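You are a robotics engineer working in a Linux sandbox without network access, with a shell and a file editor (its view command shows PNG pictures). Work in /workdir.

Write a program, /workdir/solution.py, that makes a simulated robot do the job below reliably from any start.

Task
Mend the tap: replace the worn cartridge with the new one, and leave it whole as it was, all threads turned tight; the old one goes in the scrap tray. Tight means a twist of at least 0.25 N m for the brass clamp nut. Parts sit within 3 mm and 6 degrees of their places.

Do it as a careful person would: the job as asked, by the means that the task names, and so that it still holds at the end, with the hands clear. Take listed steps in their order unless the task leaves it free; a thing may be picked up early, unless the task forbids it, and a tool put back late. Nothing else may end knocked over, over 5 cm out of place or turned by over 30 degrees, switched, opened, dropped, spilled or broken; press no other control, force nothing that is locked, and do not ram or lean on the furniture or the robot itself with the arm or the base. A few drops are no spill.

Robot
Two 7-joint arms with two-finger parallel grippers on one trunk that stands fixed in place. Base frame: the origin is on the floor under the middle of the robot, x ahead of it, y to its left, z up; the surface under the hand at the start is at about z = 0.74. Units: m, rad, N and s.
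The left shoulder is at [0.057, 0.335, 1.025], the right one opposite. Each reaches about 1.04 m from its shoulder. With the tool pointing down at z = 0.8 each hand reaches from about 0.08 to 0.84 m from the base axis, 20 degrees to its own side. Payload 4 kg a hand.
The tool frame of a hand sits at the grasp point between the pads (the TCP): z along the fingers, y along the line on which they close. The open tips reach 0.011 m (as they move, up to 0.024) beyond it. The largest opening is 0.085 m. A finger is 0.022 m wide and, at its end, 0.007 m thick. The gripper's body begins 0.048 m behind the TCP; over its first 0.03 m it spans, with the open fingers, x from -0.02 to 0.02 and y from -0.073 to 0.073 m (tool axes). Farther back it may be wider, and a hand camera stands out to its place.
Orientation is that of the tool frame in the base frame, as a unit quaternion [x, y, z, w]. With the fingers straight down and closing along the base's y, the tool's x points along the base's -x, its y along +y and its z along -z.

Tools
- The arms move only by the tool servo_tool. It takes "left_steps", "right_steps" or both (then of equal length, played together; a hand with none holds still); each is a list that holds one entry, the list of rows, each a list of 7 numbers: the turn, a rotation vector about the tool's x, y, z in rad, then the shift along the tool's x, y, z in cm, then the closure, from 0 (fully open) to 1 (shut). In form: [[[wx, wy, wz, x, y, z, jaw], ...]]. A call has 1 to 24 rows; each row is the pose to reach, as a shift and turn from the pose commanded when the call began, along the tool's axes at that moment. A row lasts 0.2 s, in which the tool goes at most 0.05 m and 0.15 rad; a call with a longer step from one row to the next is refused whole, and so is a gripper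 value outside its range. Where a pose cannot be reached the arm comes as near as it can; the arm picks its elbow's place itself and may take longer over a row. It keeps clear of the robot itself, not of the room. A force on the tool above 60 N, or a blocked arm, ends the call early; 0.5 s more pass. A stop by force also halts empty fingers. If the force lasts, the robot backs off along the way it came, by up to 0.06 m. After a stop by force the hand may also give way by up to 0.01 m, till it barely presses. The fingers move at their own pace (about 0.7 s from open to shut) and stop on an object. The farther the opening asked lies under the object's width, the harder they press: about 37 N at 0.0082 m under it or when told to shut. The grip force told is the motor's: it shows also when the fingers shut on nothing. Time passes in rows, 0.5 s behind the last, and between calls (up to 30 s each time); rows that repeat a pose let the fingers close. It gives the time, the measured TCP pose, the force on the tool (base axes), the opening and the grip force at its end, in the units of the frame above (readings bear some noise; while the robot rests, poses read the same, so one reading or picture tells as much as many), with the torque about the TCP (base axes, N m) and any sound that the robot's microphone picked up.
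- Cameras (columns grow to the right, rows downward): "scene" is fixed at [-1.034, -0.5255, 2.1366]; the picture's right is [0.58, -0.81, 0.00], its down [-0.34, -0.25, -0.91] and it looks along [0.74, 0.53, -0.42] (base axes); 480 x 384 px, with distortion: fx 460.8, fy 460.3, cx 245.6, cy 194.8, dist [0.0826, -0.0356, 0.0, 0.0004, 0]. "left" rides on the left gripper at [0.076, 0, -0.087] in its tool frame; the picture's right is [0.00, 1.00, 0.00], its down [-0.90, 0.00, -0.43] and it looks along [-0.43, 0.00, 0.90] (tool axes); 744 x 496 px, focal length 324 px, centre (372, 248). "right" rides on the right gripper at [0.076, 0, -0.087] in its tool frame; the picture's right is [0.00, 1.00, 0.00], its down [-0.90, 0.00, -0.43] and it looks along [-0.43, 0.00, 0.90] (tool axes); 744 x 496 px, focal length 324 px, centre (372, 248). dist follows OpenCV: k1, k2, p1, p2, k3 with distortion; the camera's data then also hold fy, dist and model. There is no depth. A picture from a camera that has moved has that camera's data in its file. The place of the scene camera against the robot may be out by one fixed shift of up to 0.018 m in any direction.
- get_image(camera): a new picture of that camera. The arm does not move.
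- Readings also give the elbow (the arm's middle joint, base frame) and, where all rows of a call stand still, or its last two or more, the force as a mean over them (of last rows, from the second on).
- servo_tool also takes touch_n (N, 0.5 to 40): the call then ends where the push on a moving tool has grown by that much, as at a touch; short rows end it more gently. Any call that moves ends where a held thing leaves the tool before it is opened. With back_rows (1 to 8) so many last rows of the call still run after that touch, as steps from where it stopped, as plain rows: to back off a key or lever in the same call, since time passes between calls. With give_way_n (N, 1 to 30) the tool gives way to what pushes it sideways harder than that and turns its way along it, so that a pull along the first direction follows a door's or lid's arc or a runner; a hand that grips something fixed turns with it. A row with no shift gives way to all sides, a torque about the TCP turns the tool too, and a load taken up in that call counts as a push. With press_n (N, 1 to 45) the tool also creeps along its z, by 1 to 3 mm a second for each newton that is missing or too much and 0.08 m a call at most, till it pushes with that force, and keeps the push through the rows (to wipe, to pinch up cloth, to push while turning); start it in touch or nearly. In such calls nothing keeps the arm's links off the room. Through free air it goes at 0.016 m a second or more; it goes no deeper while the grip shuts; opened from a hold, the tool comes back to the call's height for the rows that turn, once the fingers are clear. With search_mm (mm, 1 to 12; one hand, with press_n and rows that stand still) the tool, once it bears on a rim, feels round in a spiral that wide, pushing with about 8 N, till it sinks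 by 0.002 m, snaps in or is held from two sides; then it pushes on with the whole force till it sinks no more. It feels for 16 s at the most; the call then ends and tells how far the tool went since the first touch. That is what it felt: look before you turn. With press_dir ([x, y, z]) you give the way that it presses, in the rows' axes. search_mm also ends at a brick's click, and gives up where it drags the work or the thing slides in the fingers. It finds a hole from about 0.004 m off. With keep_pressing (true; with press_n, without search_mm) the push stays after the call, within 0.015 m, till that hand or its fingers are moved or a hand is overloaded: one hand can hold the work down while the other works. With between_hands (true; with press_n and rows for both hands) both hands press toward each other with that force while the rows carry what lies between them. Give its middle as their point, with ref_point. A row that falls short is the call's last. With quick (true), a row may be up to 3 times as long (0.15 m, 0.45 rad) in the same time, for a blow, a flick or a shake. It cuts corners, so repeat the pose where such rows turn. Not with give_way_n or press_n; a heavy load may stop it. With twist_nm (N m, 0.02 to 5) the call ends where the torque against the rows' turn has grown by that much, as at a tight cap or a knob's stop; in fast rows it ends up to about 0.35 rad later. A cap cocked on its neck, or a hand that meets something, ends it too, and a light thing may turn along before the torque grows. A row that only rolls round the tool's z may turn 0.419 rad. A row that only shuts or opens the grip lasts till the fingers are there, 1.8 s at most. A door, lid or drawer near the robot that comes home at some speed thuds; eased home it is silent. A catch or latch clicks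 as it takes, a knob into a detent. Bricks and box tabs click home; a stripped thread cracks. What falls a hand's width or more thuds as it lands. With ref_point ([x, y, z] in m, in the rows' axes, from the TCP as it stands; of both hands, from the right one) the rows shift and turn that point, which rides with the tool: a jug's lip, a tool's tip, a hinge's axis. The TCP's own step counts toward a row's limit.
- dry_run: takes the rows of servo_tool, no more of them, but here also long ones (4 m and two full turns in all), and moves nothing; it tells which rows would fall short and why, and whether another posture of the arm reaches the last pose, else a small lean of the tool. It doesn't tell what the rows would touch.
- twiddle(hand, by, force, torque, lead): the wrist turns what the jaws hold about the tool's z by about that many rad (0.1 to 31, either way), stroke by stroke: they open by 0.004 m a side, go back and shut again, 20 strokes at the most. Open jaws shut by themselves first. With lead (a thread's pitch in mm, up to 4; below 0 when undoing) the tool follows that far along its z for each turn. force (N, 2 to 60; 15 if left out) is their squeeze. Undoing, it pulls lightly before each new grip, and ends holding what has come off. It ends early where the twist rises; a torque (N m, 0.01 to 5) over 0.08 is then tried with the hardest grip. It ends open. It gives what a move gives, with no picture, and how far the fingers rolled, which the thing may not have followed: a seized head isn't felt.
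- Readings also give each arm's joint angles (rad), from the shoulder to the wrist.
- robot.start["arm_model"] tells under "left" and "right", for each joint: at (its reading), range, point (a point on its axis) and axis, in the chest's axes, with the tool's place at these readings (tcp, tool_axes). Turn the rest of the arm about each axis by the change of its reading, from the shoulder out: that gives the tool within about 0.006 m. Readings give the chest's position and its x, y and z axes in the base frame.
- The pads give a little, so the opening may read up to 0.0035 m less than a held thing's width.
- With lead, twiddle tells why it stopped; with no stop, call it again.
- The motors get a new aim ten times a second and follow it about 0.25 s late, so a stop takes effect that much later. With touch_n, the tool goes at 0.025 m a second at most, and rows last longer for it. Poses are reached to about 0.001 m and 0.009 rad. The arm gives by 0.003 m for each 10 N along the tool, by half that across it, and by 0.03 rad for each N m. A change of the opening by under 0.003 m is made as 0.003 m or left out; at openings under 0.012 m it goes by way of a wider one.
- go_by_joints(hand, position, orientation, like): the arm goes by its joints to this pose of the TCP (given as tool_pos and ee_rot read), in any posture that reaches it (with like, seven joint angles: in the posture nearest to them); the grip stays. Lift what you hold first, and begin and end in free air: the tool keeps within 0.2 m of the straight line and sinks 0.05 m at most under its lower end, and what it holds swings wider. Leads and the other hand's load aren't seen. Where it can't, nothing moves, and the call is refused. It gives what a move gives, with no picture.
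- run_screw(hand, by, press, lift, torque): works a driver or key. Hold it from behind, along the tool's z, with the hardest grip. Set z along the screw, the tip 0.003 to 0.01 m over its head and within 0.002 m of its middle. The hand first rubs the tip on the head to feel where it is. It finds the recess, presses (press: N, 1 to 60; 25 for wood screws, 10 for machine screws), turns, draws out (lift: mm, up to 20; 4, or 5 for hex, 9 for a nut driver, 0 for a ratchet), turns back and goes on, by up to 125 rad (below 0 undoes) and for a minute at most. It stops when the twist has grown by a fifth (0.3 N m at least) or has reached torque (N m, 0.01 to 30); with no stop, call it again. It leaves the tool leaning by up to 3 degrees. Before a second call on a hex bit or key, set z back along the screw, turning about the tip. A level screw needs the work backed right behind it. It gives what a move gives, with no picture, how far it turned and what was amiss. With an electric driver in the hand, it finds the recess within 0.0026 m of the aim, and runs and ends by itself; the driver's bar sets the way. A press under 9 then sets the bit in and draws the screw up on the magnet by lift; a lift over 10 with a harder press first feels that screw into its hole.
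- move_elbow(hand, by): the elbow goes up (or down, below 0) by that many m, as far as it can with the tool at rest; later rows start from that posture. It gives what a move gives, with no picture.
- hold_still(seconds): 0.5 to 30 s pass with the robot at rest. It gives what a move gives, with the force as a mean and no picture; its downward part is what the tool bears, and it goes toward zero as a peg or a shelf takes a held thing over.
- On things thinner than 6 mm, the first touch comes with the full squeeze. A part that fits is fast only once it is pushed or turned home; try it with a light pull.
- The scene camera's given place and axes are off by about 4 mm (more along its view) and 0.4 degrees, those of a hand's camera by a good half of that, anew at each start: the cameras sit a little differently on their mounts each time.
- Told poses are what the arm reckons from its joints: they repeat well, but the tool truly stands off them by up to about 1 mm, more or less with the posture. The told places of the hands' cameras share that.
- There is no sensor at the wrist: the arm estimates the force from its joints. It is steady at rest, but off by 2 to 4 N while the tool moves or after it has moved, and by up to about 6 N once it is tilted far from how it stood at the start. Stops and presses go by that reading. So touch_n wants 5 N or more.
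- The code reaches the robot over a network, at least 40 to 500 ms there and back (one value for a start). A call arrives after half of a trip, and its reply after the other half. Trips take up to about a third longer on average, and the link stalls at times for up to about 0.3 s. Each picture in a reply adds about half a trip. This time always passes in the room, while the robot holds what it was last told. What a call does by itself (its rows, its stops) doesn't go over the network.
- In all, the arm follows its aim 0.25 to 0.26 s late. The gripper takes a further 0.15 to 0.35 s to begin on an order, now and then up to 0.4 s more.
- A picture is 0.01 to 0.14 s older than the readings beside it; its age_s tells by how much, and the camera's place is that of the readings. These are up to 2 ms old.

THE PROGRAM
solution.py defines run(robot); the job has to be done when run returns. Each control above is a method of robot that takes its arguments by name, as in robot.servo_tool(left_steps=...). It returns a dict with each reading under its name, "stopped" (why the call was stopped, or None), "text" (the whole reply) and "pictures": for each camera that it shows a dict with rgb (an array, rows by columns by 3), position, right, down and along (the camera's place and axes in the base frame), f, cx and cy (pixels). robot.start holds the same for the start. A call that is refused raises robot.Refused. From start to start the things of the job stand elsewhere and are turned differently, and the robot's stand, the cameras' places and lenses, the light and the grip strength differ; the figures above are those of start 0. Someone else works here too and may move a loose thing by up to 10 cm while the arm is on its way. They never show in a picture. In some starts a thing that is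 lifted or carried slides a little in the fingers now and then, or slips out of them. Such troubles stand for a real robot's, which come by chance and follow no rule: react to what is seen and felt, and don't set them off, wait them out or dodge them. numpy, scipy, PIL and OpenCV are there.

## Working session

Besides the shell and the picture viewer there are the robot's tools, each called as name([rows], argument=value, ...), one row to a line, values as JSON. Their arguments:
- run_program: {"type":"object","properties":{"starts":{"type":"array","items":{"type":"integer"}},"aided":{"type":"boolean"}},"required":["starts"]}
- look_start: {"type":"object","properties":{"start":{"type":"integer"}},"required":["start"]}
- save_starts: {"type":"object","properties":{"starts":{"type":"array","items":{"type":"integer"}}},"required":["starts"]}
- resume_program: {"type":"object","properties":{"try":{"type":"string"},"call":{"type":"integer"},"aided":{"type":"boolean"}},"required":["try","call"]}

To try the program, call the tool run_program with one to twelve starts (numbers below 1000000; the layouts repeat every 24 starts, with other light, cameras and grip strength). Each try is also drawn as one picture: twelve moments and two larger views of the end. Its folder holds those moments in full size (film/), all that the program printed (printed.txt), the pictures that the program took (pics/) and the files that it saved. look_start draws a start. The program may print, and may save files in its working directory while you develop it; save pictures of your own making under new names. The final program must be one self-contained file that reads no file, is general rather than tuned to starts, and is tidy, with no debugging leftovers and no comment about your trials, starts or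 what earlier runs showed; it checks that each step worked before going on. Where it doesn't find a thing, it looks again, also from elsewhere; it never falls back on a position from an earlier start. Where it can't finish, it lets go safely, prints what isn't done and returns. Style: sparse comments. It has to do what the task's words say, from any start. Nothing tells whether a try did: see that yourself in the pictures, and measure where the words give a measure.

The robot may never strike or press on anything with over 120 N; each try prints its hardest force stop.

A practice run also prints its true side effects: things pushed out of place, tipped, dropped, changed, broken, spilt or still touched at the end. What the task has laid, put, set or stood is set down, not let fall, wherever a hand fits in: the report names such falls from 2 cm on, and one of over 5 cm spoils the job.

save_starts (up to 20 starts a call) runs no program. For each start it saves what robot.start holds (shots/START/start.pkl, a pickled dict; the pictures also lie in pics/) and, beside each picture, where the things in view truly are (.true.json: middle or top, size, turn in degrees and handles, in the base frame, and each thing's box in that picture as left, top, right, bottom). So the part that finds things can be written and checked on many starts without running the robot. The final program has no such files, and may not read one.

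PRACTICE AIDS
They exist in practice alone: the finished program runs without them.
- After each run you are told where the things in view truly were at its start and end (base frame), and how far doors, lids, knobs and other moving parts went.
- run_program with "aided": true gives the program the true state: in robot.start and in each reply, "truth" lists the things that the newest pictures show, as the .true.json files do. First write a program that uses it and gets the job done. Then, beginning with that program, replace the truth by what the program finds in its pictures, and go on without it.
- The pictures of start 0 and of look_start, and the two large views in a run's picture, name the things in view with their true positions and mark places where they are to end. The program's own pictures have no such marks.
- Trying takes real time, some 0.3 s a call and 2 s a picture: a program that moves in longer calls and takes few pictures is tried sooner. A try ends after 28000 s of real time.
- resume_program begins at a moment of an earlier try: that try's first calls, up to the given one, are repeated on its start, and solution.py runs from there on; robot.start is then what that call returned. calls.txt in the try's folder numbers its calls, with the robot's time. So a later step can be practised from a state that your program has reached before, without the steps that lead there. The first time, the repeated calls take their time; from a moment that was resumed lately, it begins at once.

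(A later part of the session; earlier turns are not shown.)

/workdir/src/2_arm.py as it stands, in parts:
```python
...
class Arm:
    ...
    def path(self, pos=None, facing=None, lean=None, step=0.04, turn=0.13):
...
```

resume_program(try="029_start6", call=234, aided=true)

```text
start 6: the program ran to its end; ended at 501 s after 30 calls; force stops 0; side effects: none; picture: runs/030_start6/film.png
truly, at the start (base frame, m): new cartridge middle [0.78, 0.204, 0.777], turned 133.0 degrees; chrome shroud middle [0.645, 0.25, 0.87], turned -90.0 degrees; tap lever middle [0.606, 0.25, 0.908], turned -90.0 degrees; hot and cold button middle [0.645, 0.25, 0.92], turned -90.0 degrees; scrap tray top [0.528, 0.077, 0.744], turned 116.0 degrees; scrap tray middle [0.528, 0.077, 0.754], turned 116.0 degrees
truly, at the end (base frame, m): new cartridge middle [0.646, 0.25, 0.87], turned 89.0 degrees; brass clamp nut middle [0.645, 0.25, 0.87], turned -74.0 degrees; chrome shroud middle [0.481, 0.32, 0.76], turned -90.0 degrees; tap lever middle [0.601, 0.399, 0.758], turned -90.0 degrees; hot and cold button middle [0.64, 0.399, 0.77], turned -90.0 degrees; worn cartridge middle [0.529, 0.077, 0.781], turned -118.0 degrees; scrap tray top [0.528, 0.077, 0.744], turned 116.0 degrees; scrap tray middle [0.528, 0.077, 0.754], turned 116.0 degrees; tap leaflet middle [0.838, 0.519, 0.873], turned -79.0 degrees
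 14.0 0.56 0.0475 50.7 [] []
0 11.4 0.62 0.0475 50.6 [] []
1 8.8 0.66 0.0475 50.7 [] []
2 5.8 0.63 0.0479 50.9 [] []
3 3.2 0.83 0.0479 50.0 [] []
4 -0.2 0.54 0.0485 50.7 [] []
5 -3.3 0.38 0.0485 50.5 [] []
6 -6.7 0.27 0.0485 51.0 [] []
7 -9.2 0.07 0.0479 50.7 [] []
8 -12.4 0.04 0.0475 50.4 [] []
9 -14.5 0.36 0.0475 50.4 [] []
10 -17.0 0.77 0.0475 50.9 [] []
11 -19.9 0.59 0.0479 50.7 [] []
12 -23.1 0.27 0.0485 50.9 [] []
13 -26.2 0.24 0.0485 50.6 [] []
14 -29.0 0.46 0.0485 50.7 [] []
15 -32.4 0.32 0.0479 50.4 [] []
16 -35.4 -0.23 0.0479 50.4 [] []
17 -37.8 0.17 0.0475 50.8 [] []
18 -40.1 0.59 0.0475 50.9 [] []
19 -42.7 0.6 0.0479 51.1 [] []
20 -46.1 0.4 0.0479 51.1 [] []
21 -49.0 0.48 0.0485 51.0 [] []
22 -52.1 0.35 0.0485 50.6 [] []
23 -55.2 0.13 0.0485 50.7 [] []
big -72.0 0.39 0.0485 50.8 [] []
big -88.4 0.84 0.0479 50.6 [] []
big -106.7 0.02 0.0475 50.8 [] []
big -123.8 0.03 0.0479 50.8 [] []
open -124.5 -0.17 0.064 0.1 [] []
open -124.5 -0.17 0.064 0.0 [] []
```

```bash
cd /workdir && cat runs/029_start3/log.txt | cut -c1-220; cat runs/029_start3/printed.txt; python - <<'EOF'
import pickle
s=pickle.load(open('shots/3/start.pkl','rb'))
print(s['arm_model']['left']['range']); print(s['left_joint angles'], s['right_joint angles']); print(s.keys())
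for i in range(28):
    s=pickle.load(open(f'shots/{i}/start.pkl','rb')); print(i, s['left_joint angles'], s['right_joint angles'])
EOF
```

```text
== find the tap
5 dule>/look_around/travel l 509.7 210.4 1193.3 f-0.813 F 1 0 0 T-0.02 w85.0 g0 e0.2  
7 dule>/look_around/travel l 549.8 199.7 1199.9 f0.006 F 0 -0 1 T0.09 w85.0 g0 e0.1  
   pic p00 look_around None
11 dule>/look_around/travel r 523.3 -178.1 1164.3 f0.814 F -2 1 -0 T-0.15 w85.0 g0 e0.0  
13 dule>/look_around/travel r 550.2 -200.3 1199.8 f-0.000 F -1 -1 -0 T-0.23 w85.0 g0 e0.0  
   pic p01 look_around None
|tridge 608 54 z740 y-75 t0
|shroud 695 150 z850 y-90 t0
| lever 656 150 z890 y-90 t0
|button 695 150 z914 y-90 t0
|p tray 494 24 z740 y114 t0
16 ound/use/withdraw/travel r 379.2 -419.9 1160.8 f-0.002 F -0 -1 -1 T-0.01 w85.0 g0 e0.0  
20 dule>/look_around/travel l 684.6 153.5 971.0 f-1.402 F -1 1 -1 T-0.03 w85.0 g0 e0.9  left hand out of reach, approached as fa 
!! Could not find the tap: out of reach
23 _main/_run_code/<module> l 684.6 153.5 971.2 f-1.402 F -1 1 -1 T-0.02 w85.0 g0 e0.9  
   pic p02 run None
|tridge 608 54 z740 y-75 t0
|shroud 695 150 z850 y-90 t0
| lever 656 150 z890 y-90 t0
|button 695 150 z914 y-90 t0
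|p tray 494 24 z740 y114 t0
|eaflet 881 358 z740 y-76 t0
Could not find the tap: out of reach
[[-3.05433, 3.05433], [-2.19911, 2.19911], [-3.05433, 3.05433], [0.03491, 2.53073], [-3.05433, 3.05433], [-2.04204, 2.04204], [-3.05433, 3.05433]]
[2.316, -0.518, 1.319, 1.393, 0.524, 1.848, 2.267] [0.087, 0.386, -0.628, 1.405, 0.225, 1.424, 2.426]
dict_keys(['stopped', 'text', 'clock', 'left_tool_pos', 'left_ee_rot', 'left_wrist_force', 'left_ft_torque', 'left_width', 'left_grasp_force', 'left_joint angles', 'left_elbow', 'right_tool_pos', 'right_ee_rot', 'right_wrist_force', 'right_ft_torque', 'right_width', 'right_grasp_force', 'right_joint angles', 'right_elbow', 'chest position', 'chest axes', 'pictures', 'arm_model'])
0 [-0.56, 0.257, -1.127, 1.477, 0.23, 1.553, 2.585] [0.216, 0.358, -0.452, 1.326, 0.154, 1.492, 2.485]
1 [1.037, 0.351, 1.449, 1.496, -0.346, 1.599, -2.749] [0.691, 0.264, -0.058, 1.353, 0.016, 1.524, 2.393]
2 [0.133, 0.305, -0.496, 1.237, 0.145, 1.632, 2.541] [-0.511, 0.283, -1.119, 1.471, 0.253, 1.543, 2.543]
3 [2.316, -0.518, 1.319, 1.393, 0.524, 1.848, 2.267] [0.087, 0.386, -0.628, 1.405, 0.225, 1.424, 2.426]
4 [0.023, 0.227, -0.492, 1.326, 0.106, 1.616, 2.642] [-0.408, 0.302, -1.066, 1.401, 0.264, 1.588, 2.51]
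5 [-0.251, 0.209, -0.4, 1.452, 0.082, 1.496, 2.995] [0.684, 0.239, -0.037, 1.225, 0.009, 1.677, 2.423]
6 [-1.04, 0.276, -1.609, 1.388, 0.283, 1.758, 2.627] [0.808, 0.363, -0.012, 1.124, 0.003, 1.656, 2.325]
7 [-0.391, 0.066, -0.654, 1.517, 0.038, 1.573, 2.88] [0.318, 0.36, -0.344, 1.194, 0.119, 1.606, 2.505]
8 [-0.201, 0.195, -0.681, 1.421, 0.122, 1.567, 2.67] [-0.086, 0.222, -0.609, 1.335, 0.127, 1.623, 2.637]
9 [-0.623, 0.536, -1.319, 1.391, 0.518, 1.599, 2.501] [0.695, 0.239, -0.021, 1.216, 0.005, 1.686, 2.426]
10 [0.131, 0.318, -0.517, 1.227, 0.155, 1.634, 2.525] [0.028, 0.29, -0.588, 1.328, 0.157, 1.569, 2.55]
11 [0.215, 0.34, -0.443, 1.246, 0.143, 1.587, 2.508] [-0.661, 0.452, -1.492, 1.51, 0.452, 1.588, 2.33]
12 [2.094, -0.602, 1.408, 1.567, 0.597, 1.663, 2.485] [0.571, 0.164, -0.096, 1.351, 0.016, 1.628, 2.475]
13 [0.279, 0.349, -0.374, 1.244, 0.124, 1.569, 2.51] [-0.586, 0.344, -1.267, 1.52, 0.328, 1.517, 2.463]
14 [-0.143, 0.192, -0.611, 1.421, 0.11, 1.562, 2.681] [0.579, 0.093, -0.007, 1.379, 0.002, 1.67, 2.552]
15 [2.047, -0.515, 1.206, 1.618, 0.483, 1.705, 2.323] [0.117, 0.346, -0.557, 1.337, 0.18, 1.508, 2.482]
16 [-0.042, 0.161, -0.457, 1.407, 0.072, 1.592, 2.735] [-0.061, 0.295, -0.682, 1.388, 0.185, 1.524, 2.531]
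17 [2.122, -0.609, 1.424, 1.564, 0.602, 1.658, 2.473] [0.67, 0.192, -0.005, 1.34, 0.0, 1.609, 2.466]
18 [-0.042, 0.197, -0.511, 1.405, 0.096, 1.564, 2.679] [-0.133, 0.288, -0.735, 1.471, 0.194, 1.456, 2.536]
19 [0.005, 0.253, -0.555, 1.361, 0.133, 1.564, 2.595] [-0.246, 0.25, -0.831, 1.299, 0.185, 1.672, 2.59]
20 [2.042, -0.552, 1.426, 1.552, 0.55, 1.662, 2.557] [0.806, 0.342, 0.019, 1.388, -0.007, 1.412, 2.354]
21 [0.0, 0.094, -0.307, 1.422, 0.028, 1.63, 2.84] [0.103, 0.319, -0.548, 1.264, 0.164, 1.602, 2.519]
22 [-0.656, 0.524, -1.326, 1.415, 0.508, 1.585, 2.519] [0.681, 0.209, -0.01, 1.306, 0.002, 1.623, 2.45]
23 [-0.065, 0.272, -0.641, 1.466, 0.162, 1.454, 2.567] [-0.278, 0.239, -0.841, 1.349, 0.178, 1.628, 2.602]
24 [-0.785, 0.476, -1.696, 1.396, 0.485, 1.782, 2.327] [0.679, 0.195, 0.0, 1.353, 0.0, 1.593, 2.463]
25 [0.183, -0.003, 0.014, 1.492, 0.0, 1.653, 2.972] [0.709, 0.269, -0.04, 1.314, 0.009, 1.557, 2.393]
26 [0.663, 0.162, 0.03, 1.234, -0.007, 1.747, 2.503] [-0.557, 0.284, -1.185, 1.388, 0.264, 1.641, 2.546]
27 [0.014, 0.12, -0.333, 1.349, 0.04, 1.677, 2.8] [0.681, 0.208, -0.003, 1.236, 0.0, 1.698, 2.457]
```

```bash
cd /workdir && python - <<'EOF'
import pickle
for i in (0,3):
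    s=pickle.load(open(f'shots/{i}/start.pkl','rb'))
    for side in ('left','right'):
        m=s['arm_model'][side]
        print(side, m['at']); print(m['axis']); print(m['point'])
EOF
cat > solution.py <<'EOF'
import numpy as np
from scipy.spatial.transform import Rotation
def frame(facing, lean=0.0):
    h = np.array([np.cos(facing), np.sin(facing)])
    x = np.append(h * np.cos(lean), np.sin(lean))
    z = np.append(h * np.sin(lean), -np.cos(lean))
    return Rotation.from_matrix(np.column_stack([x, np.cross(z, x), z]))
def run(robot):
    for side, s in (('left', 1), ('right', -1)):
        r = robot.start
        dz = 1.2 - r[side + '_tool_pos'][2]
        r = robot.servo_tool(**{side + '_steps': [[[0,0,0,0,0,-dz*100*k/4,0] for k in range(1,5)]]})
        print(r[side + '_joint angles'], r['clock'])
        try:
            r = robot.go_by_joints(hand=side, position=[0.55, 0.2*s, 1.2], orientation=frame(0, 0.44).as_quat().tolist(), like=[0.27, 0.1, 0, 1.4, 0, 1.3, 0])
            print(side, r[side + '_joint angles'], r[side + '_tool_pos'], r[side + '_elbow'], r['clock'], r['stopped'], [l for l in r['text'].split('\n') if not l.startswith(('left_', 'right_', 'clock', 'chest', 'left joints', 'right joints'))])
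        except robot.Refused as e:
            print('refused', e)
EOF
```

```text
left [-0.5606, 0.25569, -1.12678, 1.4762, 0.23021, 1.55352, 2.58466]
[[0.0, 0.0, -1.0], [-0.5317, 0.8469, 0.0], [0.2142, 0.1345, 0.9675], [0.5115, 0.8283, -0.2284], [0.8486, -0.5287, -0.0167], [0.5288, 0.8488, -0.0002], [0.0003, -0.0005, -1.0]]
[[0.06, 0.33, -0.1284], [0.0571, 0.3346, 0.0], [0.0988, 0.3682, 0.2035], [0.1406, 0.3913, 0.4085], [0.3143, 0.2758, 0.4065], [0.4041, 0.2196, 0.4047], [0.404, 0.2194, 0.2373]]
right [0.21677, 0.35709, -0.45239, 1.32645, 0.15359, 1.49226, 2.48517]
[[0.0, 0.0, 1.0], [-0.2151, 0.9766, 0.0], [-0.3414, -0.0752, -0.9369], [-0.5934, 0.7903, 0.1528], [-0.7899, -0.6083, 0.0785], [-0.6101, 0.7923, 0.0002], [0.0001, -0.0002, 1.0]]
[[0.06, -0.33, -0.1284], [0.0612, -0.3352, 0.0], [0.1344, -0.3257, 0.1971], [0.2024, -0.3048, 0.3952], [0.3633, -0.173, 0.3798], [0.4468, -0.1084, 0.3715], [0.4467, -0.1082, 0.204]]
left [2.31588, -0.51906, 1.31964, 1.39295, 0.52377, 1.84761, 2.26648]
[[0.0, 0.0, -1.0], [0.7351, -0.678, 0.0], [0.3363, 0.3646, 0.8683], [0.7529, 0.4498, -0.4805], [0.6163, -0.7379, 0.275], [0.7674, 0.6412, 0.0004], [0.0015, -0.0011, -1.0]]
[[0.06, 0.33, -0.1284], [0.064, 0.3264, 0.0], [0.1394, 0.3987, 0.1827], [0.2053, 0.4726, 0.3684], [0.329, 0.3159, 0.4288], [0.3942, 0.2376, 0.4579], [0.3943, 0.2373, 0.2905]]
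right [0.08814, 0.38519, -0.62832, 1.40429, 0.2255, 1.42436, 2.42671]
[[0.0, 0.0, 1.0], [-0.0879, 0.9961, 0.0], [-0.3742, -0.033, -0.9267], [-0.6137, 0.758, 0.2208], [-0.7476, -0.6479, 0.1461], [-0.6549, 0.7557, -0.0004], [-0.0002, 0.0003, 1.0]]
[[0.06, -0.33, -0.1284], [0.0605, -0.3354, 0.0], [0.1398, -0.3348, 0.195], [0.2146, -0.323, 0.3913], [0.3665, -0.1831, 0.3623], [0.4456, -0.1143, 0.3468], [0.4455, -0.1143, 0.1794]]
```

run_program(starts=[3,12,20,1], aided=true)

```text
start 3: the program ran to its end; ended at 20 s after 4 calls; force stops 0; side effects: none; picture: runs/031_start3/film.png
truly, at the start (base frame, m): new cartridge middle [0.608, 0.054, 0.777], turned -75.0 degrees; chrome shroud middle [0.695, 0.15, 0.87], turned -90.0 degrees; tap lever middle [0.656, 0.15, 0.908], turned -90.0 degrees; hot and cold button middle [0.695, 0.15, 0.92], turned -90.0 degrees; scrap tray top [0.494, 0.024, 0.744], turned 114.0 degrees; scrap tray middle [0.494, 0.024, 0.754], turned 114.0 degrees
truly, at the end (base frame, m): new cartridge middle [0.608, 0.054, 0.777], turned -75.0 degrees; chrome shroud middle [0.695, 0.15, 0.87], turned -90.0 degrees; tap lever middle [0.656, 0.15, 0.908], turned -90.0 degrees; hot and cold button middle [0.695, 0.15, 0.92], turned -90.0 degrees; scrap tray top [0.494, 0.024, 0.744], turned 114.0 degrees
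[2.347, -0.499, 1.33, 1.297, 0.52, 1.923, 2.288] 1.4
left [0.536, 0.164, 0.243, 1.281, 0.093, 1.281, -0.314] [0.5506, 0.2, 1.2004] [0.1231, 0.2992, 1.44] 9.7 None []
[0.166, 0.398, -0.634, 0.932, 0.243, 1.873, 2.452] 11.1
right [0.483, 0.164, 0.178, 1.278, 0.106, 1.286, -0.326] [0.55, -0.2002, 1.2001] [0.1247, -0.302, 1.4399] 19.9 None []

start 12: the program ran to its end; ended at 22 s after 4 calls; force stops 0; side effects: none; picture: runs/031_start12/film.png
truly, at the start (base frame, m): new cartridge middle [0.521, 0.185, 0.777], turned 129.0 degrees; chrome shroud middle [0.695, 0.15, 0.87], turned -90.0 degrees; tap lever middle [0.656, 0.15, 0.908], turned -90.0 degrees; hot and cold button middle [0.695, 0.15, 0.92], turned -90.0 degrees; scrap tray top [0.67, -0.069, 0.744], turned 168.0 degrees
truly, at the end (base frame, m): new cartridge middle [0.521, 0.185, 0.777], turned 129.0 degrees; chrome shroud middle [0.695, 0.15, 0.87], turned -90.0 degrees; tap lever middle [0.656, 0.15, 0.908], turned -90.0 degrees; hot and cold button middle [0.695, 0.15, 0.92], turned -90.0 degrees; scrap tray top [0.67, -0.069, 0.744], turned 168.0 degrees
[2.182, -0.532, 1.403, 1.227, 0.569, 1.948, 2.569] 1.5
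left [0.525, 0.164, 0.234, 1.279, 0.093, 1.285, -0.314] [0.5502, 0.2005, 1.2001] [0.124, 0.2991, 1.4401] 10.9 None []
[0.571, 0.183, -0.103, 1.164, 0.019, 1.798, 2.473] 12.6
right [0.583, 0.162, 0.297, 1.285, 0.086, 1.281, -0.307] [0.5498, -0.1999, 1.2005] [0.1209, -0.2959, 1.44] 21.7 None []

start 20: the program ran to its end; ended at 21 s after 4 calls; force stops 0; side effects: none; picture: runs/031_start20/film.png
truly, at the start (base frame, m): new cartridge middle [0.757, 0.209, 0.777], turned 3.0 degrees; chrome shroud middle [0.645, 0.25, 0.87], turned -90.0 degrees; tap lever middle [0.606, 0.25, 0.908], turned -90.0 degrees; hot and cold button middle [0.645, 0.25, 0.92], turned -90.0 degrees; scrap tray top [0.593, 0.038, 0.744], turned -65.0 degrees; scrap tray middle [0.593, 0.038, 0.754], turned -65.0 degrees
truly, at the end (base frame, m): new cartridge middle [0.757, 0.209, 0.777], turned 3.0 degrees; chrome shroud middle [0.645, 0.25, 0.87], turned -90.0 degrees; tap lever middle [0.606, 0.25, 0.908], turned -90.0 degrees; hot and cold button middle [0.645, 0.25, 0.92], turned -90.0 degrees; scrap tray top [0.593, 0.038, 0.744], turned -65.0 degrees
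[2.126, -0.499, 1.426, 1.244, 0.529, 1.922, 2.623] 1.4
left [0.553, 0.164, 0.265, 1.281, 0.087, 1.283, -0.309] [0.5501, 0.2001, 1.2004] [0.1231, 0.298, 1.44] 10.6 None []
[0.791, 0.365, -0.003, 0.911, 0.002, 1.866, 2.347] 12.2
right [0.572, 0.162, 0.286, 1.283, 0.086, 1.281, -0.307] [0.55, -0.2, 1.2009] [0.122, -0.2969, 1.44] 20.6 None []

start 1: the program ran to its end; ended at 19 s after 4 calls; force stops 0; side effects: none; picture: runs/031_start1/film.png
truly, at the start (base frame, m): new cartridge middle [0.434, 0.189, 0.777], turned 77.0 degrees; chrome shroud middle [0.645, 0.2, 0.87], turned -90.0 degrees; tap lever middle [0.606, 0.2, 0.908], turned -90.0 degrees; hot and cold button middle [0.645, 0.2, 0.92], turned -90.0 degrees; scrap tray top [0.518, -0.04, 0.744], turned -171.0 degrees; scrap tray middle [0.518, -0.04, 0.754], turned -171.0 degrees
truly, at the end (base frame, m): new cartridge middle [0.434, 0.189, 0.777], turned 77.0 degrees; chrome shroud middle [0.645, 0.2, 0.87], turned -90.0 degrees; tap lever middle [0.606, 0.2, 0.908], turned -90.0 degrees; hot and cold button middle [0.645, 0.2, 0.92], turned -90.0 degrees; scrap tray top [0.518, -0.04, 0.744], turned -171.0 degrees
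[0.939, 0.34, 1.422, 1.199, -0.349, 1.871, -2.775] 1.4
left [0.569, 0.162, 0.288, 1.283, 0.079, 1.281, -0.305] [0.5501, 0.2001, 1.2004] [0.122, 0.297, 1.44] 9.2 None []
[0.688, 0.286, -0.07, 1.025, 0.021, 1.829, 2.391] 10.6
right [0.572, 0.161, 0.283, 1.286, 0.091, 1.278, -0.312] [0.5499, -0.1999, 1.2002] [0.1209, -0.2972, 1.4401] 19.2 None []
```

```bash
cd /workdir && cat mont.py && python mont.py v/a.png 2 1 0,0,744,496 runs/029_start3/p00.png runs/029_start3/p01.png runs/029_start13/p00.png runs/029_start13/p01.png runs/029_start8/p00.png runs/029_start8/p01.png
```

```text
import sys,cv2,numpy as np
# usage: mont.py out cols scale x0,y0,x1,y1 files...
out,cols,sc,box=sys.argv[1],int(sys.argv[2]),float(sys.argv[3]),[int(v) for v in sys.argv[4].split(',')]
ims=[]
for f in sys.argv[5:]:
    i=cv2.imread(f)[box[1]:box[3],box[0]:box[2]]
    i=cv2.resize(i,None,fx=sc,fy=sc,interpolation=cv2.INTER_CUBIC if sc>1 else cv2.INTER_AREA)
    cv2.putText(i,'/'.join(f.split('/')[-2:])[:-4][-34:],(4,14),0,.45,(0,255,255),1); ims.append(i)
while len(ims)%cols: ims.append(np.zeros_like(ims[0]))
cv2.imwrite(out,np.vstack([np.hstack(ims[k:k+cols]) for k in range(0,len(ims),cols)]))
```

View /workdir/v/a.png

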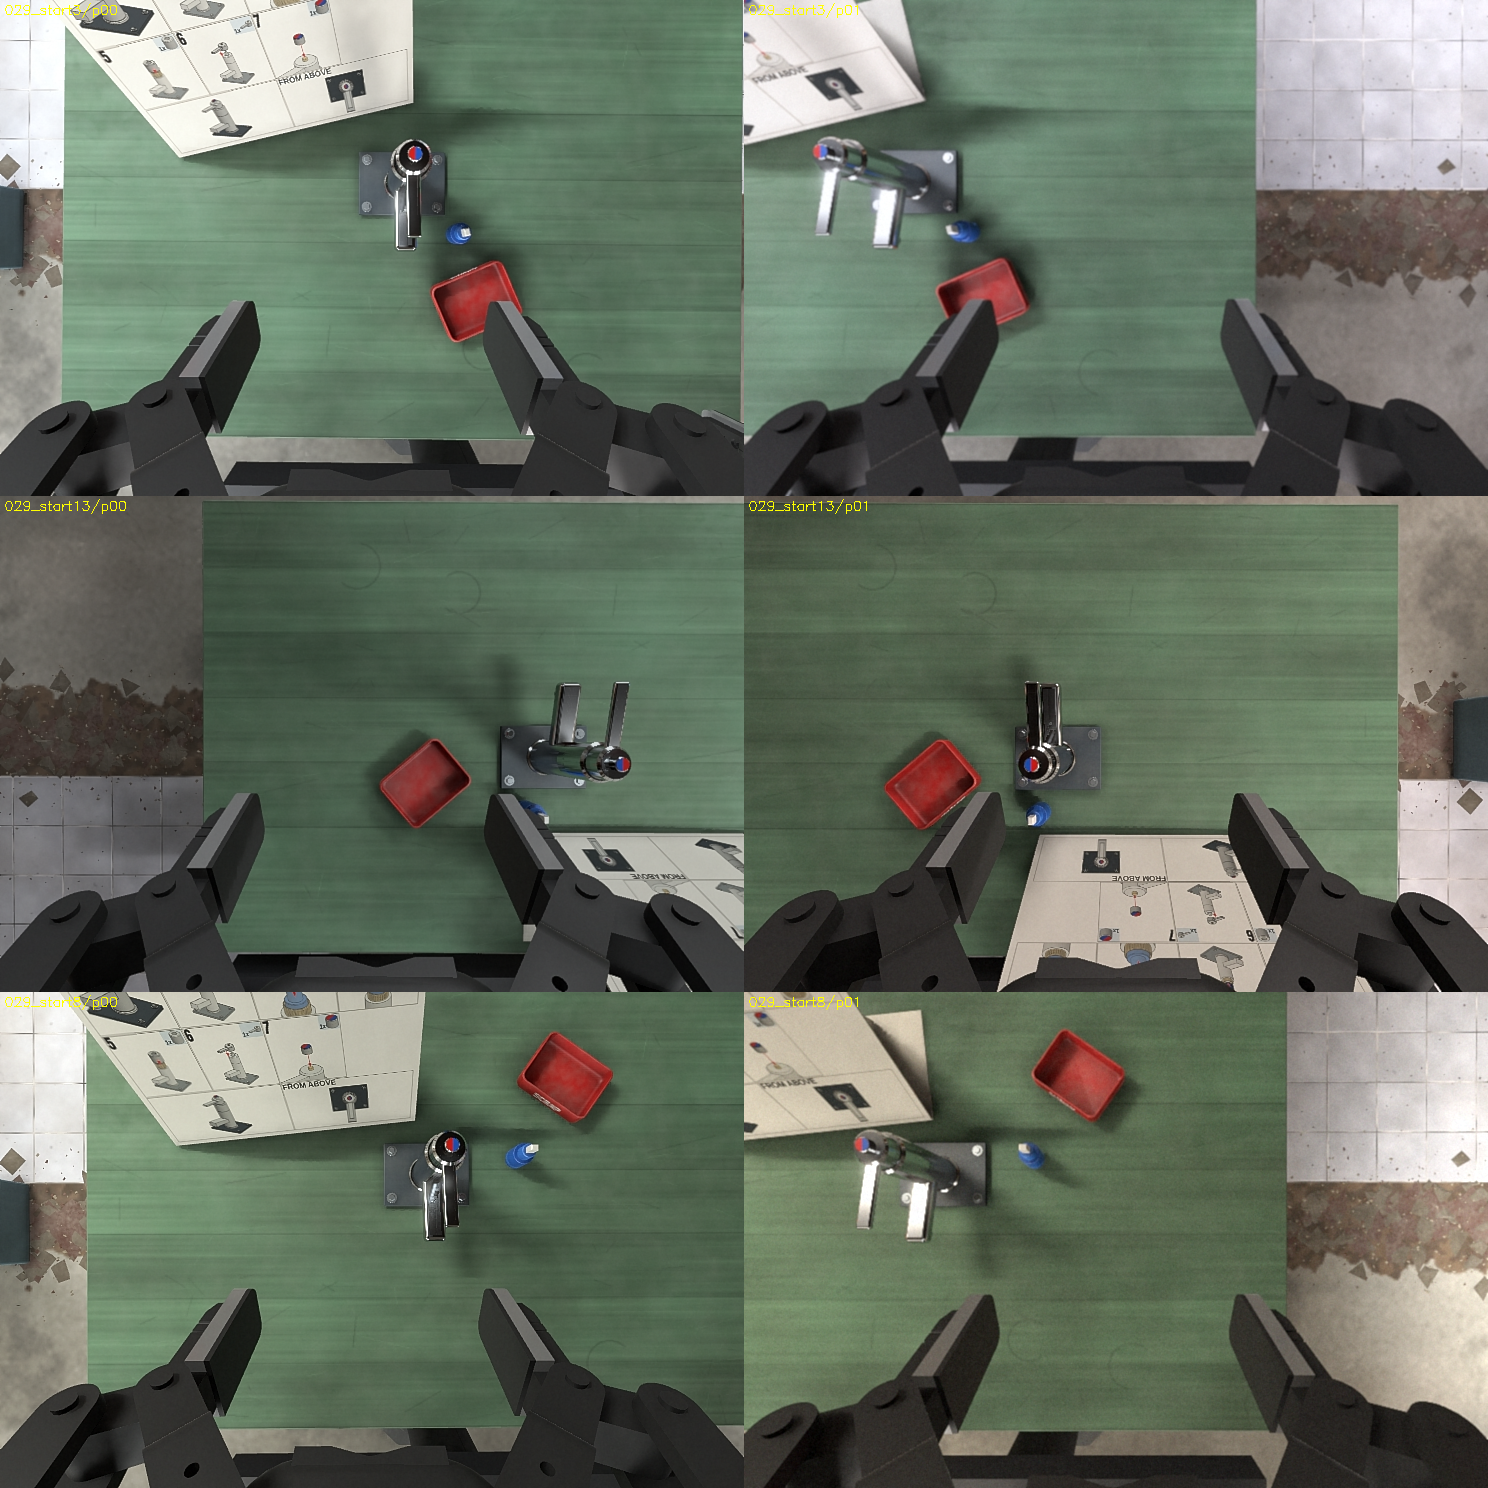

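```bash
cd /workdir && grep -h "pic p" runs/029_start6/log.txt | tr -s ' ' | tr '\n' ';'; python mont.py v/a.png 4 1.1 200,150,544,496 $(for r in 029_start6 029_start11; do grep "pic p.*refine\|pic p04" runs/$r/log.txt | awk -v r=$r '{print "runs/"r"/"$2".png"}'; done)
```

```text
 pic p00 look_around None; pic p01 look_around None; pic p02 look_around None; pic p03 look_around None; pic p04 look_around None; pic p05 over over; pic p06 close gripped; pic p07 over over; pic p08 over over; pic p09 close gripped; pic p10 over over; pic p11 over over; pic p12 close gripped; pic p13 over over; pic p14 close gripped; pic p15 refine new cartridge; pic p16 close gripped; pic p17 refine new cartridge; pic p18 close gripped; pic p19 over over; pic p20 refine ring; pic p21 close gripped; pic p22 over over; pic p23 refine nut; pic p24 close gripped; pic p25 over over; pic p26 refine shroud; pic p27 close gripped; pic p28 over over; pic p29 over over; pic p30 refine lever; pic p31 close gripped; pic p32 over over; pic p33 over over;
```

View /workdir/v/a.png

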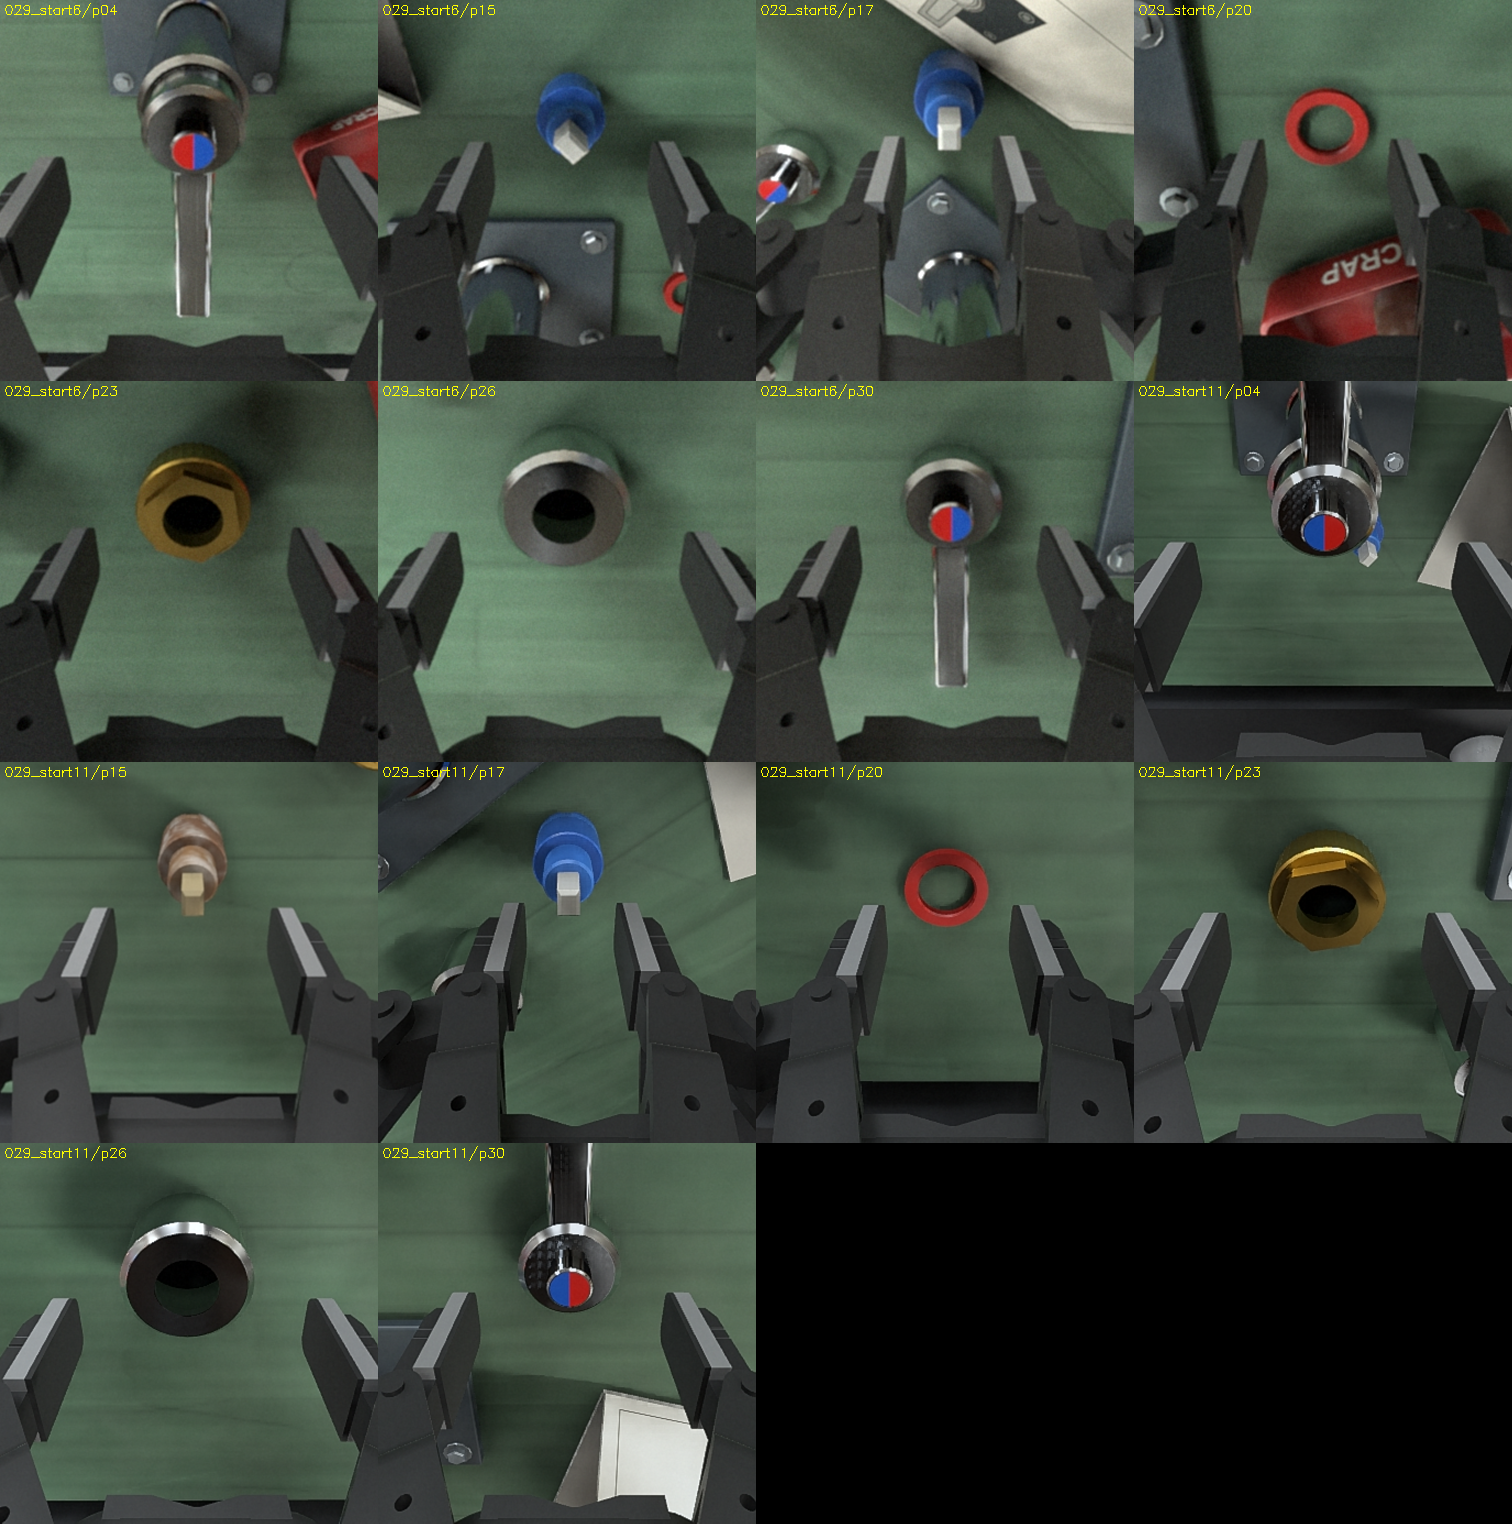

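```bash
cd /workdir && cat > data.py <<'EOF'
import pickle, glob, cv2, numpy as np, os
def load(path):
    m = pickle.load(open(path, 'rb')); m['pic'] = dict(m['pic'], rgb=cv2.imread(path[:-4] + '.png')[..., ::-1].copy()); m['path'] = path[5:-4]
    return m
def metas(pattern='runs/*/p[0-9]*.pkl', keep=lambda m: True):
    for p in sorted(glob.glob(pattern)):
        if keep(pickle.load(open(p, 'rb'))): yield load(p)
def truth(m, name): return next((t for k, t in m['truth'].items() if name in k), None)
def proj(p, P):
    d = np.asarray(P, float) - p['position']; z = d @ p['along']
    return np.stack([p['cx'] + p['f'] * (d @ p['right']) / z, p['cy'] + p['f'] * (d @ p['down']) / z], -1)
EOF
python - <<'EOF'
import pickle, numpy as np, cv2
rows=[]
for i in range(28):
    s=pickle.load(open(f'shots/{i}/start.pkl','rb'))
    out=[]
    for c in ('left','right'):
        im=cv2.GaussianBlur(s['pictures'][c]['rgb'].astype(np.float32),(0,0),1)+8
        L=np.log(im); a=L[...,0]-L[...,1]; b=L[...,2]-L[...,1]
        m=(a<-0.1)&(b<-0.03)&(im[...,1]>45)
        out.append(f"{m.mean():.2f} a {np.percentile(a[m],[2,50,98]).round(2)} b {np.percentile(b[m],[2,50,98]).round(2)} G {np.percentile(im[...,1][m],[2,50,98]).round(0)}")
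    print(i,*out)
EOF
```

```text
0 0.67 a [-0.24 -0.21 -0.17] b [-0.2  -0.17 -0.14] G [ 80. 108. 149.] 0.59 a [-0.26 -0.22 -0.17] b [-0.2  -0.18 -0.14] G [ 75. 103. 132.]
1 0.39 a [-0.17 -0.11 -0.1 ] b [-0.3  -0.28 -0.26] G [ 83. 116. 148.] 0.59 a [-0.19 -0.15 -0.1 ] b [-0.26 -0.24 -0.21] G [ 81. 113. 141.]
2 0.49 a [-0.22 -0.17 -0.12] b [-0.27 -0.24 -0.19] G [ 82. 137. 174.] 0.40 a [-0.16 -0.13 -0.1 ] b [-0.3  -0.26 -0.23] G [ 64. 102. 131.]
3 0.57 a [-0.26 -0.22 -0.17] b [-0.21 -0.18 -0.14] G [ 78. 123. 172.] 0.64 a [-0.24 -0.2  -0.14] b [-0.17 -0.15 -0.1 ] G [ 89. 133. 174.]
4 0.66 a [-0.21 -0.16 -0.12] b [-0.27 -0.25 -0.23] G [ 80.  99. 127.] 0.55 a [-0.2  -0.16 -0.11] b [-0.28 -0.26 -0.23] G [ 77.  95. 116.]
5 0.64 a [-0.22 -0.19 -0.15] b [-0.26 -0.24 -0.22] G [ 84. 119. 156.] 0.53 a [-0.21 -0.18 -0.13] b [-0.28 -0.25 -0.21] G [108. 140. 176.]
6 0.62 a [-0.26 -0.23 -0.17] b [-0.23 -0.2  -0.16] G [ 82. 117. 157.] 0.59 a [-0.24 -0.21 -0.16] b [-0.24 -0.21 -0.17] G [ 85. 115. 155.]
7 0.62 a [-0.2  -0.15 -0.12] b [-0.26 -0.22 -0.19] G [ 72.  92. 143.] 0.52 a [-0.23 -0.17 -0.13] b [-0.25 -0.21 -0.17] G [ 61.  83. 129.]
8 0.65 a [-0.24 -0.21 -0.16] b [-0.25 -0.23 -0.19] G [ 76. 108. 148.] 0.55 a [-0.19 -0.15 -0.11] b [-0.29 -0.26 -0.23] G [ 85. 111. 146.]
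9 0.65 a [-0.33 -0.3  -0.26] b [-0.13 -0.11 -0.09] G [ 84. 111. 137.] 0.58 a [-0.25 -0.22 -0.17] b [-0.17 -0.15 -0.11] G [ 68.  93. 116.]
10 0.64 a [-0.25 -0.21 -0.17] b [-0.21 -0.19 -0.16] G [ 85. 116. 147.] 0.60 a [-0.21 -0.17 -0.13] b [-0.24 -0.22 -0.19] G [ 94. 122. 156.]
11 0.57 a [-0.26 -0.19 -0.13] b [-0.22 -0.2  -0.12] G [ 79. 119. 166.] 0.57 a [-0.25 -0.21 -0.15] b [-0.22 -0.19 -0.13] G [ 81. 114. 148.]
12 0.63 a [-0.21 -0.18 -0.14] b [-0.28 -0.26 -0.24] G [ 74. 101. 117.] 0.51 a [-0.19 -0.16 -0.12] b [-0.28 -0.26 -0.23] G [ 76.  96. 114.]
13 0.54 a [-0.27 -0.22 -0.18] b [-0.21 -0.19 -0.15] G [ 62. 105. 148.] 0.47 a [-0.19 -0.16 -0.12] b [-0.24 -0.22 -0.19] G [ 60. 107. 150.]
14 0.63 a [-0.21 -0.17 -0.13] b [-0.18 -0.16 -0.13] G [ 87. 124. 170.] 0.48 a [-0.25 -0.21 -0.15] b [-0.14 -0.12 -0.07] G [109. 149. 208.]
15 0.56 a [-0.2  -0.17 -0.13] b [-0.21 -0.19 -0.16] G [ 78. 122. 166.] 0.61 a [-0.21 -0.17 -0.11] b [-0.23 -0.21 -0.16] G [ 72. 104. 141.]
16 0.65 a [-0.3  -0.27 -0.21] b [-0.22 -0.19 -0.16] G [ 74. 100. 118.] 0.57 a [-0.21 -0.17 -0.13] b [-0.25 -0.22 -0.19] G [ 71.  92. 109.]
17 0.62 a [-0.24 -0.2  -0.16] b [-0.23 -0.21 -0.18] G [ 67.  95. 121.] 0.58 a [-0.21 -0.15 -0.11] b [-0.26 -0.24 -0.21] G [ 69.  92. 126.]
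18 0.66 a [-0.27 -0.24 -0.2 ] b [-0.23 -0.21 -0.19] G [ 70.  98. 142.] 0.55 a [-0.21 -0.17 -0.12] b [-0.27 -0.25 -0.21] G [ 70.  96. 113.]
19 0.51 a [-0.22 -0.16 -0.11] b [-0.26 -0.23 -0.17] G [ 76. 115. 157.] 0.32 a [-0.15 -0.12 -0.1 ] b [-0.29 -0.27 -0.23] G [ 54.  75. 106.]
20 0.65 a [-0.21 -0.16 -0.12] b [-0.26 -0.23 -0.2 ] G [ 87. 120. 167.] 0.65 a [-0.24 -0.19 -0.14] b [-0.23 -0.21 -0.18] G [ 80. 105. 162.]
21 0.62 a [-0.22 -0.19 -0.14] b [-0.28 -0.26 -0.23] G [ 83. 119. 155.] 0.56 a [-0.2  -0.16 -0.12] b [-0.29 -0.26 -0.22] G [ 73. 104. 125.]
22 0.65 a [-0.2  -0.17 -0.12] b [-0.26 -0.24 -0.21] G [ 72. 104. 135.] 0.57 a [-0.27 -0.23 -0.17] b [-0.22 -0.2  -0.16] G [ 74.  97. 120.]
23 0.66 a [-0.19 -0.14 -0.1 ] b [-0.32 -0.3  -0.28] G [ 88. 115. 144.] 0.53 a [-0.18 -0.13 -0.1 ] b [-0.32 -0.3  -0.28] G [ 82. 103. 141.]
24 0.62 a [-0.23 -0.17 -0.13] b [-0.26 -0.24 -0.2 ] G [ 78. 105. 143.] 0.53 a [-0.19 -0.13 -0.1 ] b [-0.26 -0.24 -0.21] G [ 79. 100. 135.]
25 0.62 a [-0.24 -0.19 -0.13] b [-0.27 -0.25 -0.2 ] G [ 72. 115. 150.] 0.60 a [-0.21 -0.17 -0.11] b [-0.26 -0.24 -0.2 ] G [ 79. 112. 149.]
26 0.23 a [-0.14 -0.12 -0.1 ] b [-0.29 -0.27 -0.23] G [ 76. 114. 128.] 0.41 a [-0.18 -0.14 -0.1 ] b [-0.27 -0.24 -0.21] G [53. 77. 89.]
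27 0.59 a [-0.27 -0.24 -0.17] b [-0.23 -0.21 -0.16] G [ 68. 100. 139.] 0.49 a [-0.21 -0.18 -0.13] b [-0.25 -0.23 -0.2 ] G [ 59.  84. 114.]
```

```bash
cd /workdir && cat > t1.py <<'EOF'
from data import *
def chroma(rgb):
    L = np.log(cv2.GaussianBlur(rgb.astype(np.float32), (0, 0), 0.8) + 6)
    a, b = L[..., 0] - L[..., 1], L[..., 2] - L[..., 1]
    m = (abs(a + b + 0.4) < 0.15) & (abs(a - b) < 0.35)
    return a - np.median(a[m]) - 0.2, b - np.median(b[m]) - 0.2, L[..., 1] - np.median(L[..., 1][m])
from collections import defaultdict
S = defaultdict(list)
def ringpts(c, r, z, a0=0, a1=2*np.pi): 
    t = np.linspace(a0, a1, 24); return np.stack([c[0] + r*np.cos(t), c[1] + r*np.sin(t), 0*t + z], 1)
for m in metas():
    if m['note'] in ('over', 'gripped'): continue
    ch = chroma(m['pic']['rgb'])
    def samp(name, P):
        uv = proj(m['pic'], P).round().astype(int)
        if (uv < 0).any() or (uv[:, 0] > 743).any() or (uv[:, 1] > 300).any(): return
        S[name].append([np.median(c[uv[:, 1], uv[:, 0]]) for c in ch])
    for k, t in m['truth'].items():
        c = t['centre']; z0, z1 = t['foot_top_z']; y = np.radians(t['yaw'])
        if 'button' in k: 
            samp('bt red', ringpts(c, .005, z1, y + 2.2, y + 4.1)); samp('bt blue', ringpts(c, .005, z1, y - 0.9, y + 0.9))
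        if z0 > 0.745: continue
        if 'tray' in k: samp('tray', ringpts(c, .03, z0 + .004))
        if 'ring' in k: samp('ring', ringpts(c, .015, z1))
        if 'nut' in k: samp('nut', ringpts(c, .016, z1)); samp('nut hole', ringpts(c, .008, z1))
        if 'shroud' in k: samp('shroud', ringpts(c, .018, z1)); samp('shroud hole', ringpts(c, .008, z1))
        if 'new c' in k: samp('new', ringpts(c, .015, z0 + .036)); samp('stem', ringpts(c, .001, z1))
        if 'worn' in k: samp('worn', ringpts(c, .015, z0 + .036)); samp('wstem', ringpts(c, .001, z1))
        if 'leaflet' in k: samp('leaf', ringpts(c, .05, .8))
for k, v in S.items():
    v = np.array(v); print(f'{k:12s} {len(v):3d}', *[np.percentile(v[:, i], [0, 10, 50, 90, 100]).round(2) for i in range(3)])
EOF
python t1.py
```

```text
bt red        60 [-0.27  0.22  1.46  1.67  1.76] [-0.24 -0.2  -0.12  0.36  0.64] [-1.22 -1.11 -0.98 -0.22  0.54]
bt blue       57 [-0.94 -0.78 -0.51  0.09  1.32] [-0.2   0.16  0.69  0.74  0.76] [-1.17 -0.5  -0.3  -0.17  0.16]
new           47 [-0.55 -0.51 -0.39 -0.28  0.02] [-0.03  0.3   0.46  0.54  0.59] [-0.92 -0.49 -0.32 -0.08  0.  ]
stem          47 [-0.13 -0.05  0.    0.02  0.03] [-0.17 -0.09 -0.04 -0.01  0.08] [-0.29  0.17  0.52  0.67  0.76]
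nut            6 [0.19 0.19 0.22 0.24 0.24] [-0.73 -0.72 -0.71 -0.65 -0.63] [-0.18 -0.09  0.03  0.25  0.32]
nut hole      10 [-0.01 -0.    0.05  0.1   0.1 ] [-0.67 -0.56 -0.47 -0.15 -0.13] [-2.42 -2.39 -2.05 -1.73 -1.34]
ring           7 [0.53 0.6  1.   1.06 1.1 ] [-0.16 -0.14 -0.1  -0.06 -0.03] [-0.72 -0.67 -0.59 -0.24  0.13]
tray           9 [0.92 0.92 1.06 1.08 1.08] [-0.1  -0.08 -0.06 -0.05 -0.05] [-0.98 -0.94 -0.9  -0.76 -0.74]
shroud hole    6 [-0.26 -0.26 -0.21 -0.07 -0.  ] [-0.28 -0.27 -0.23 -0.11 -0.01] [-1.57 -1.45 -1.19 -0.37  0.44]
worn           1 [0.17 0.17 0.17 0.17 0.17] [-0.18 -0.18 -0.18 -0.18 -0.18] [-0.29 -0.29 -0.29 -0.29 -0.29]
wstem          1 [0.11 0.11 0.11 0.11 0.11] [-0.26 -0.26 -0.26 -0.26 -0.26] [0.13 0.13 0.13 0.13 0.13]
shroud         1 [0.03 0.03 0.03 0.03 0.03] [-0.1 -0.1 -0.1 -0.1 -0.1] [-0.2 -0.2 -0.2 -0.2 -0.2]
```

```bash
cd /workdir && cat > t2.py <<'EOF'
from data import *
def ortho(m, c, z, half, yaw=0, px=380):
    g = np.linspace(-half, half, px); U, V = np.meshgrid(g, -g)
    X = c[0] + U*np.cos(yaw) - V*np.sin(yaw); Y = c[1] + U*np.sin(yaw) + V*np.cos(yaw)
    uv = proj(m['pic'], np.stack([X, Y, 0*X + z], -1)).astype(np.float32)
    im = cv2.remap(m['pic']['rgb'][..., ::-1].copy(), uv[..., 0], uv[..., 1], cv2.INTER_CUBIC)
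    im = (255*(im/255)**0.7).astype(np.uint8)
    for k in np.arange(-half, half + 1e-6, 0.005):
        p = int((k + half)/(2*half)*(px-1)); cv2.line(im, (p, 0), (p, 8), (0,255,255)); cv2.line(im, (0, p), (8, p), (0,255,255))
    return im
if __name__ == '__main__':
    out = []
    for r in ('029_start11', '028_start1'):
        for m in metas(f'runs/{r}/p[0-9]*.pkl', lambda m: m['who'] == 'refine'):
            key = {'lever': 'button'}.get(m['note'], m['note']); t = truth(m, key)
            out.append(ortho(m, t['centre'], t['foot_top_z'][1], 0.03, np.radians(t['yaw'] - 90), 300))
    while len(out) % 4: out.append(0*out[0])
    cv2.imwrite('v/a.png', np.vstack([np.hstack(out[k:k+4]) for k in range(0, len(out), 4)]))
EOF
python t2.py
```

```text
(no output)
```

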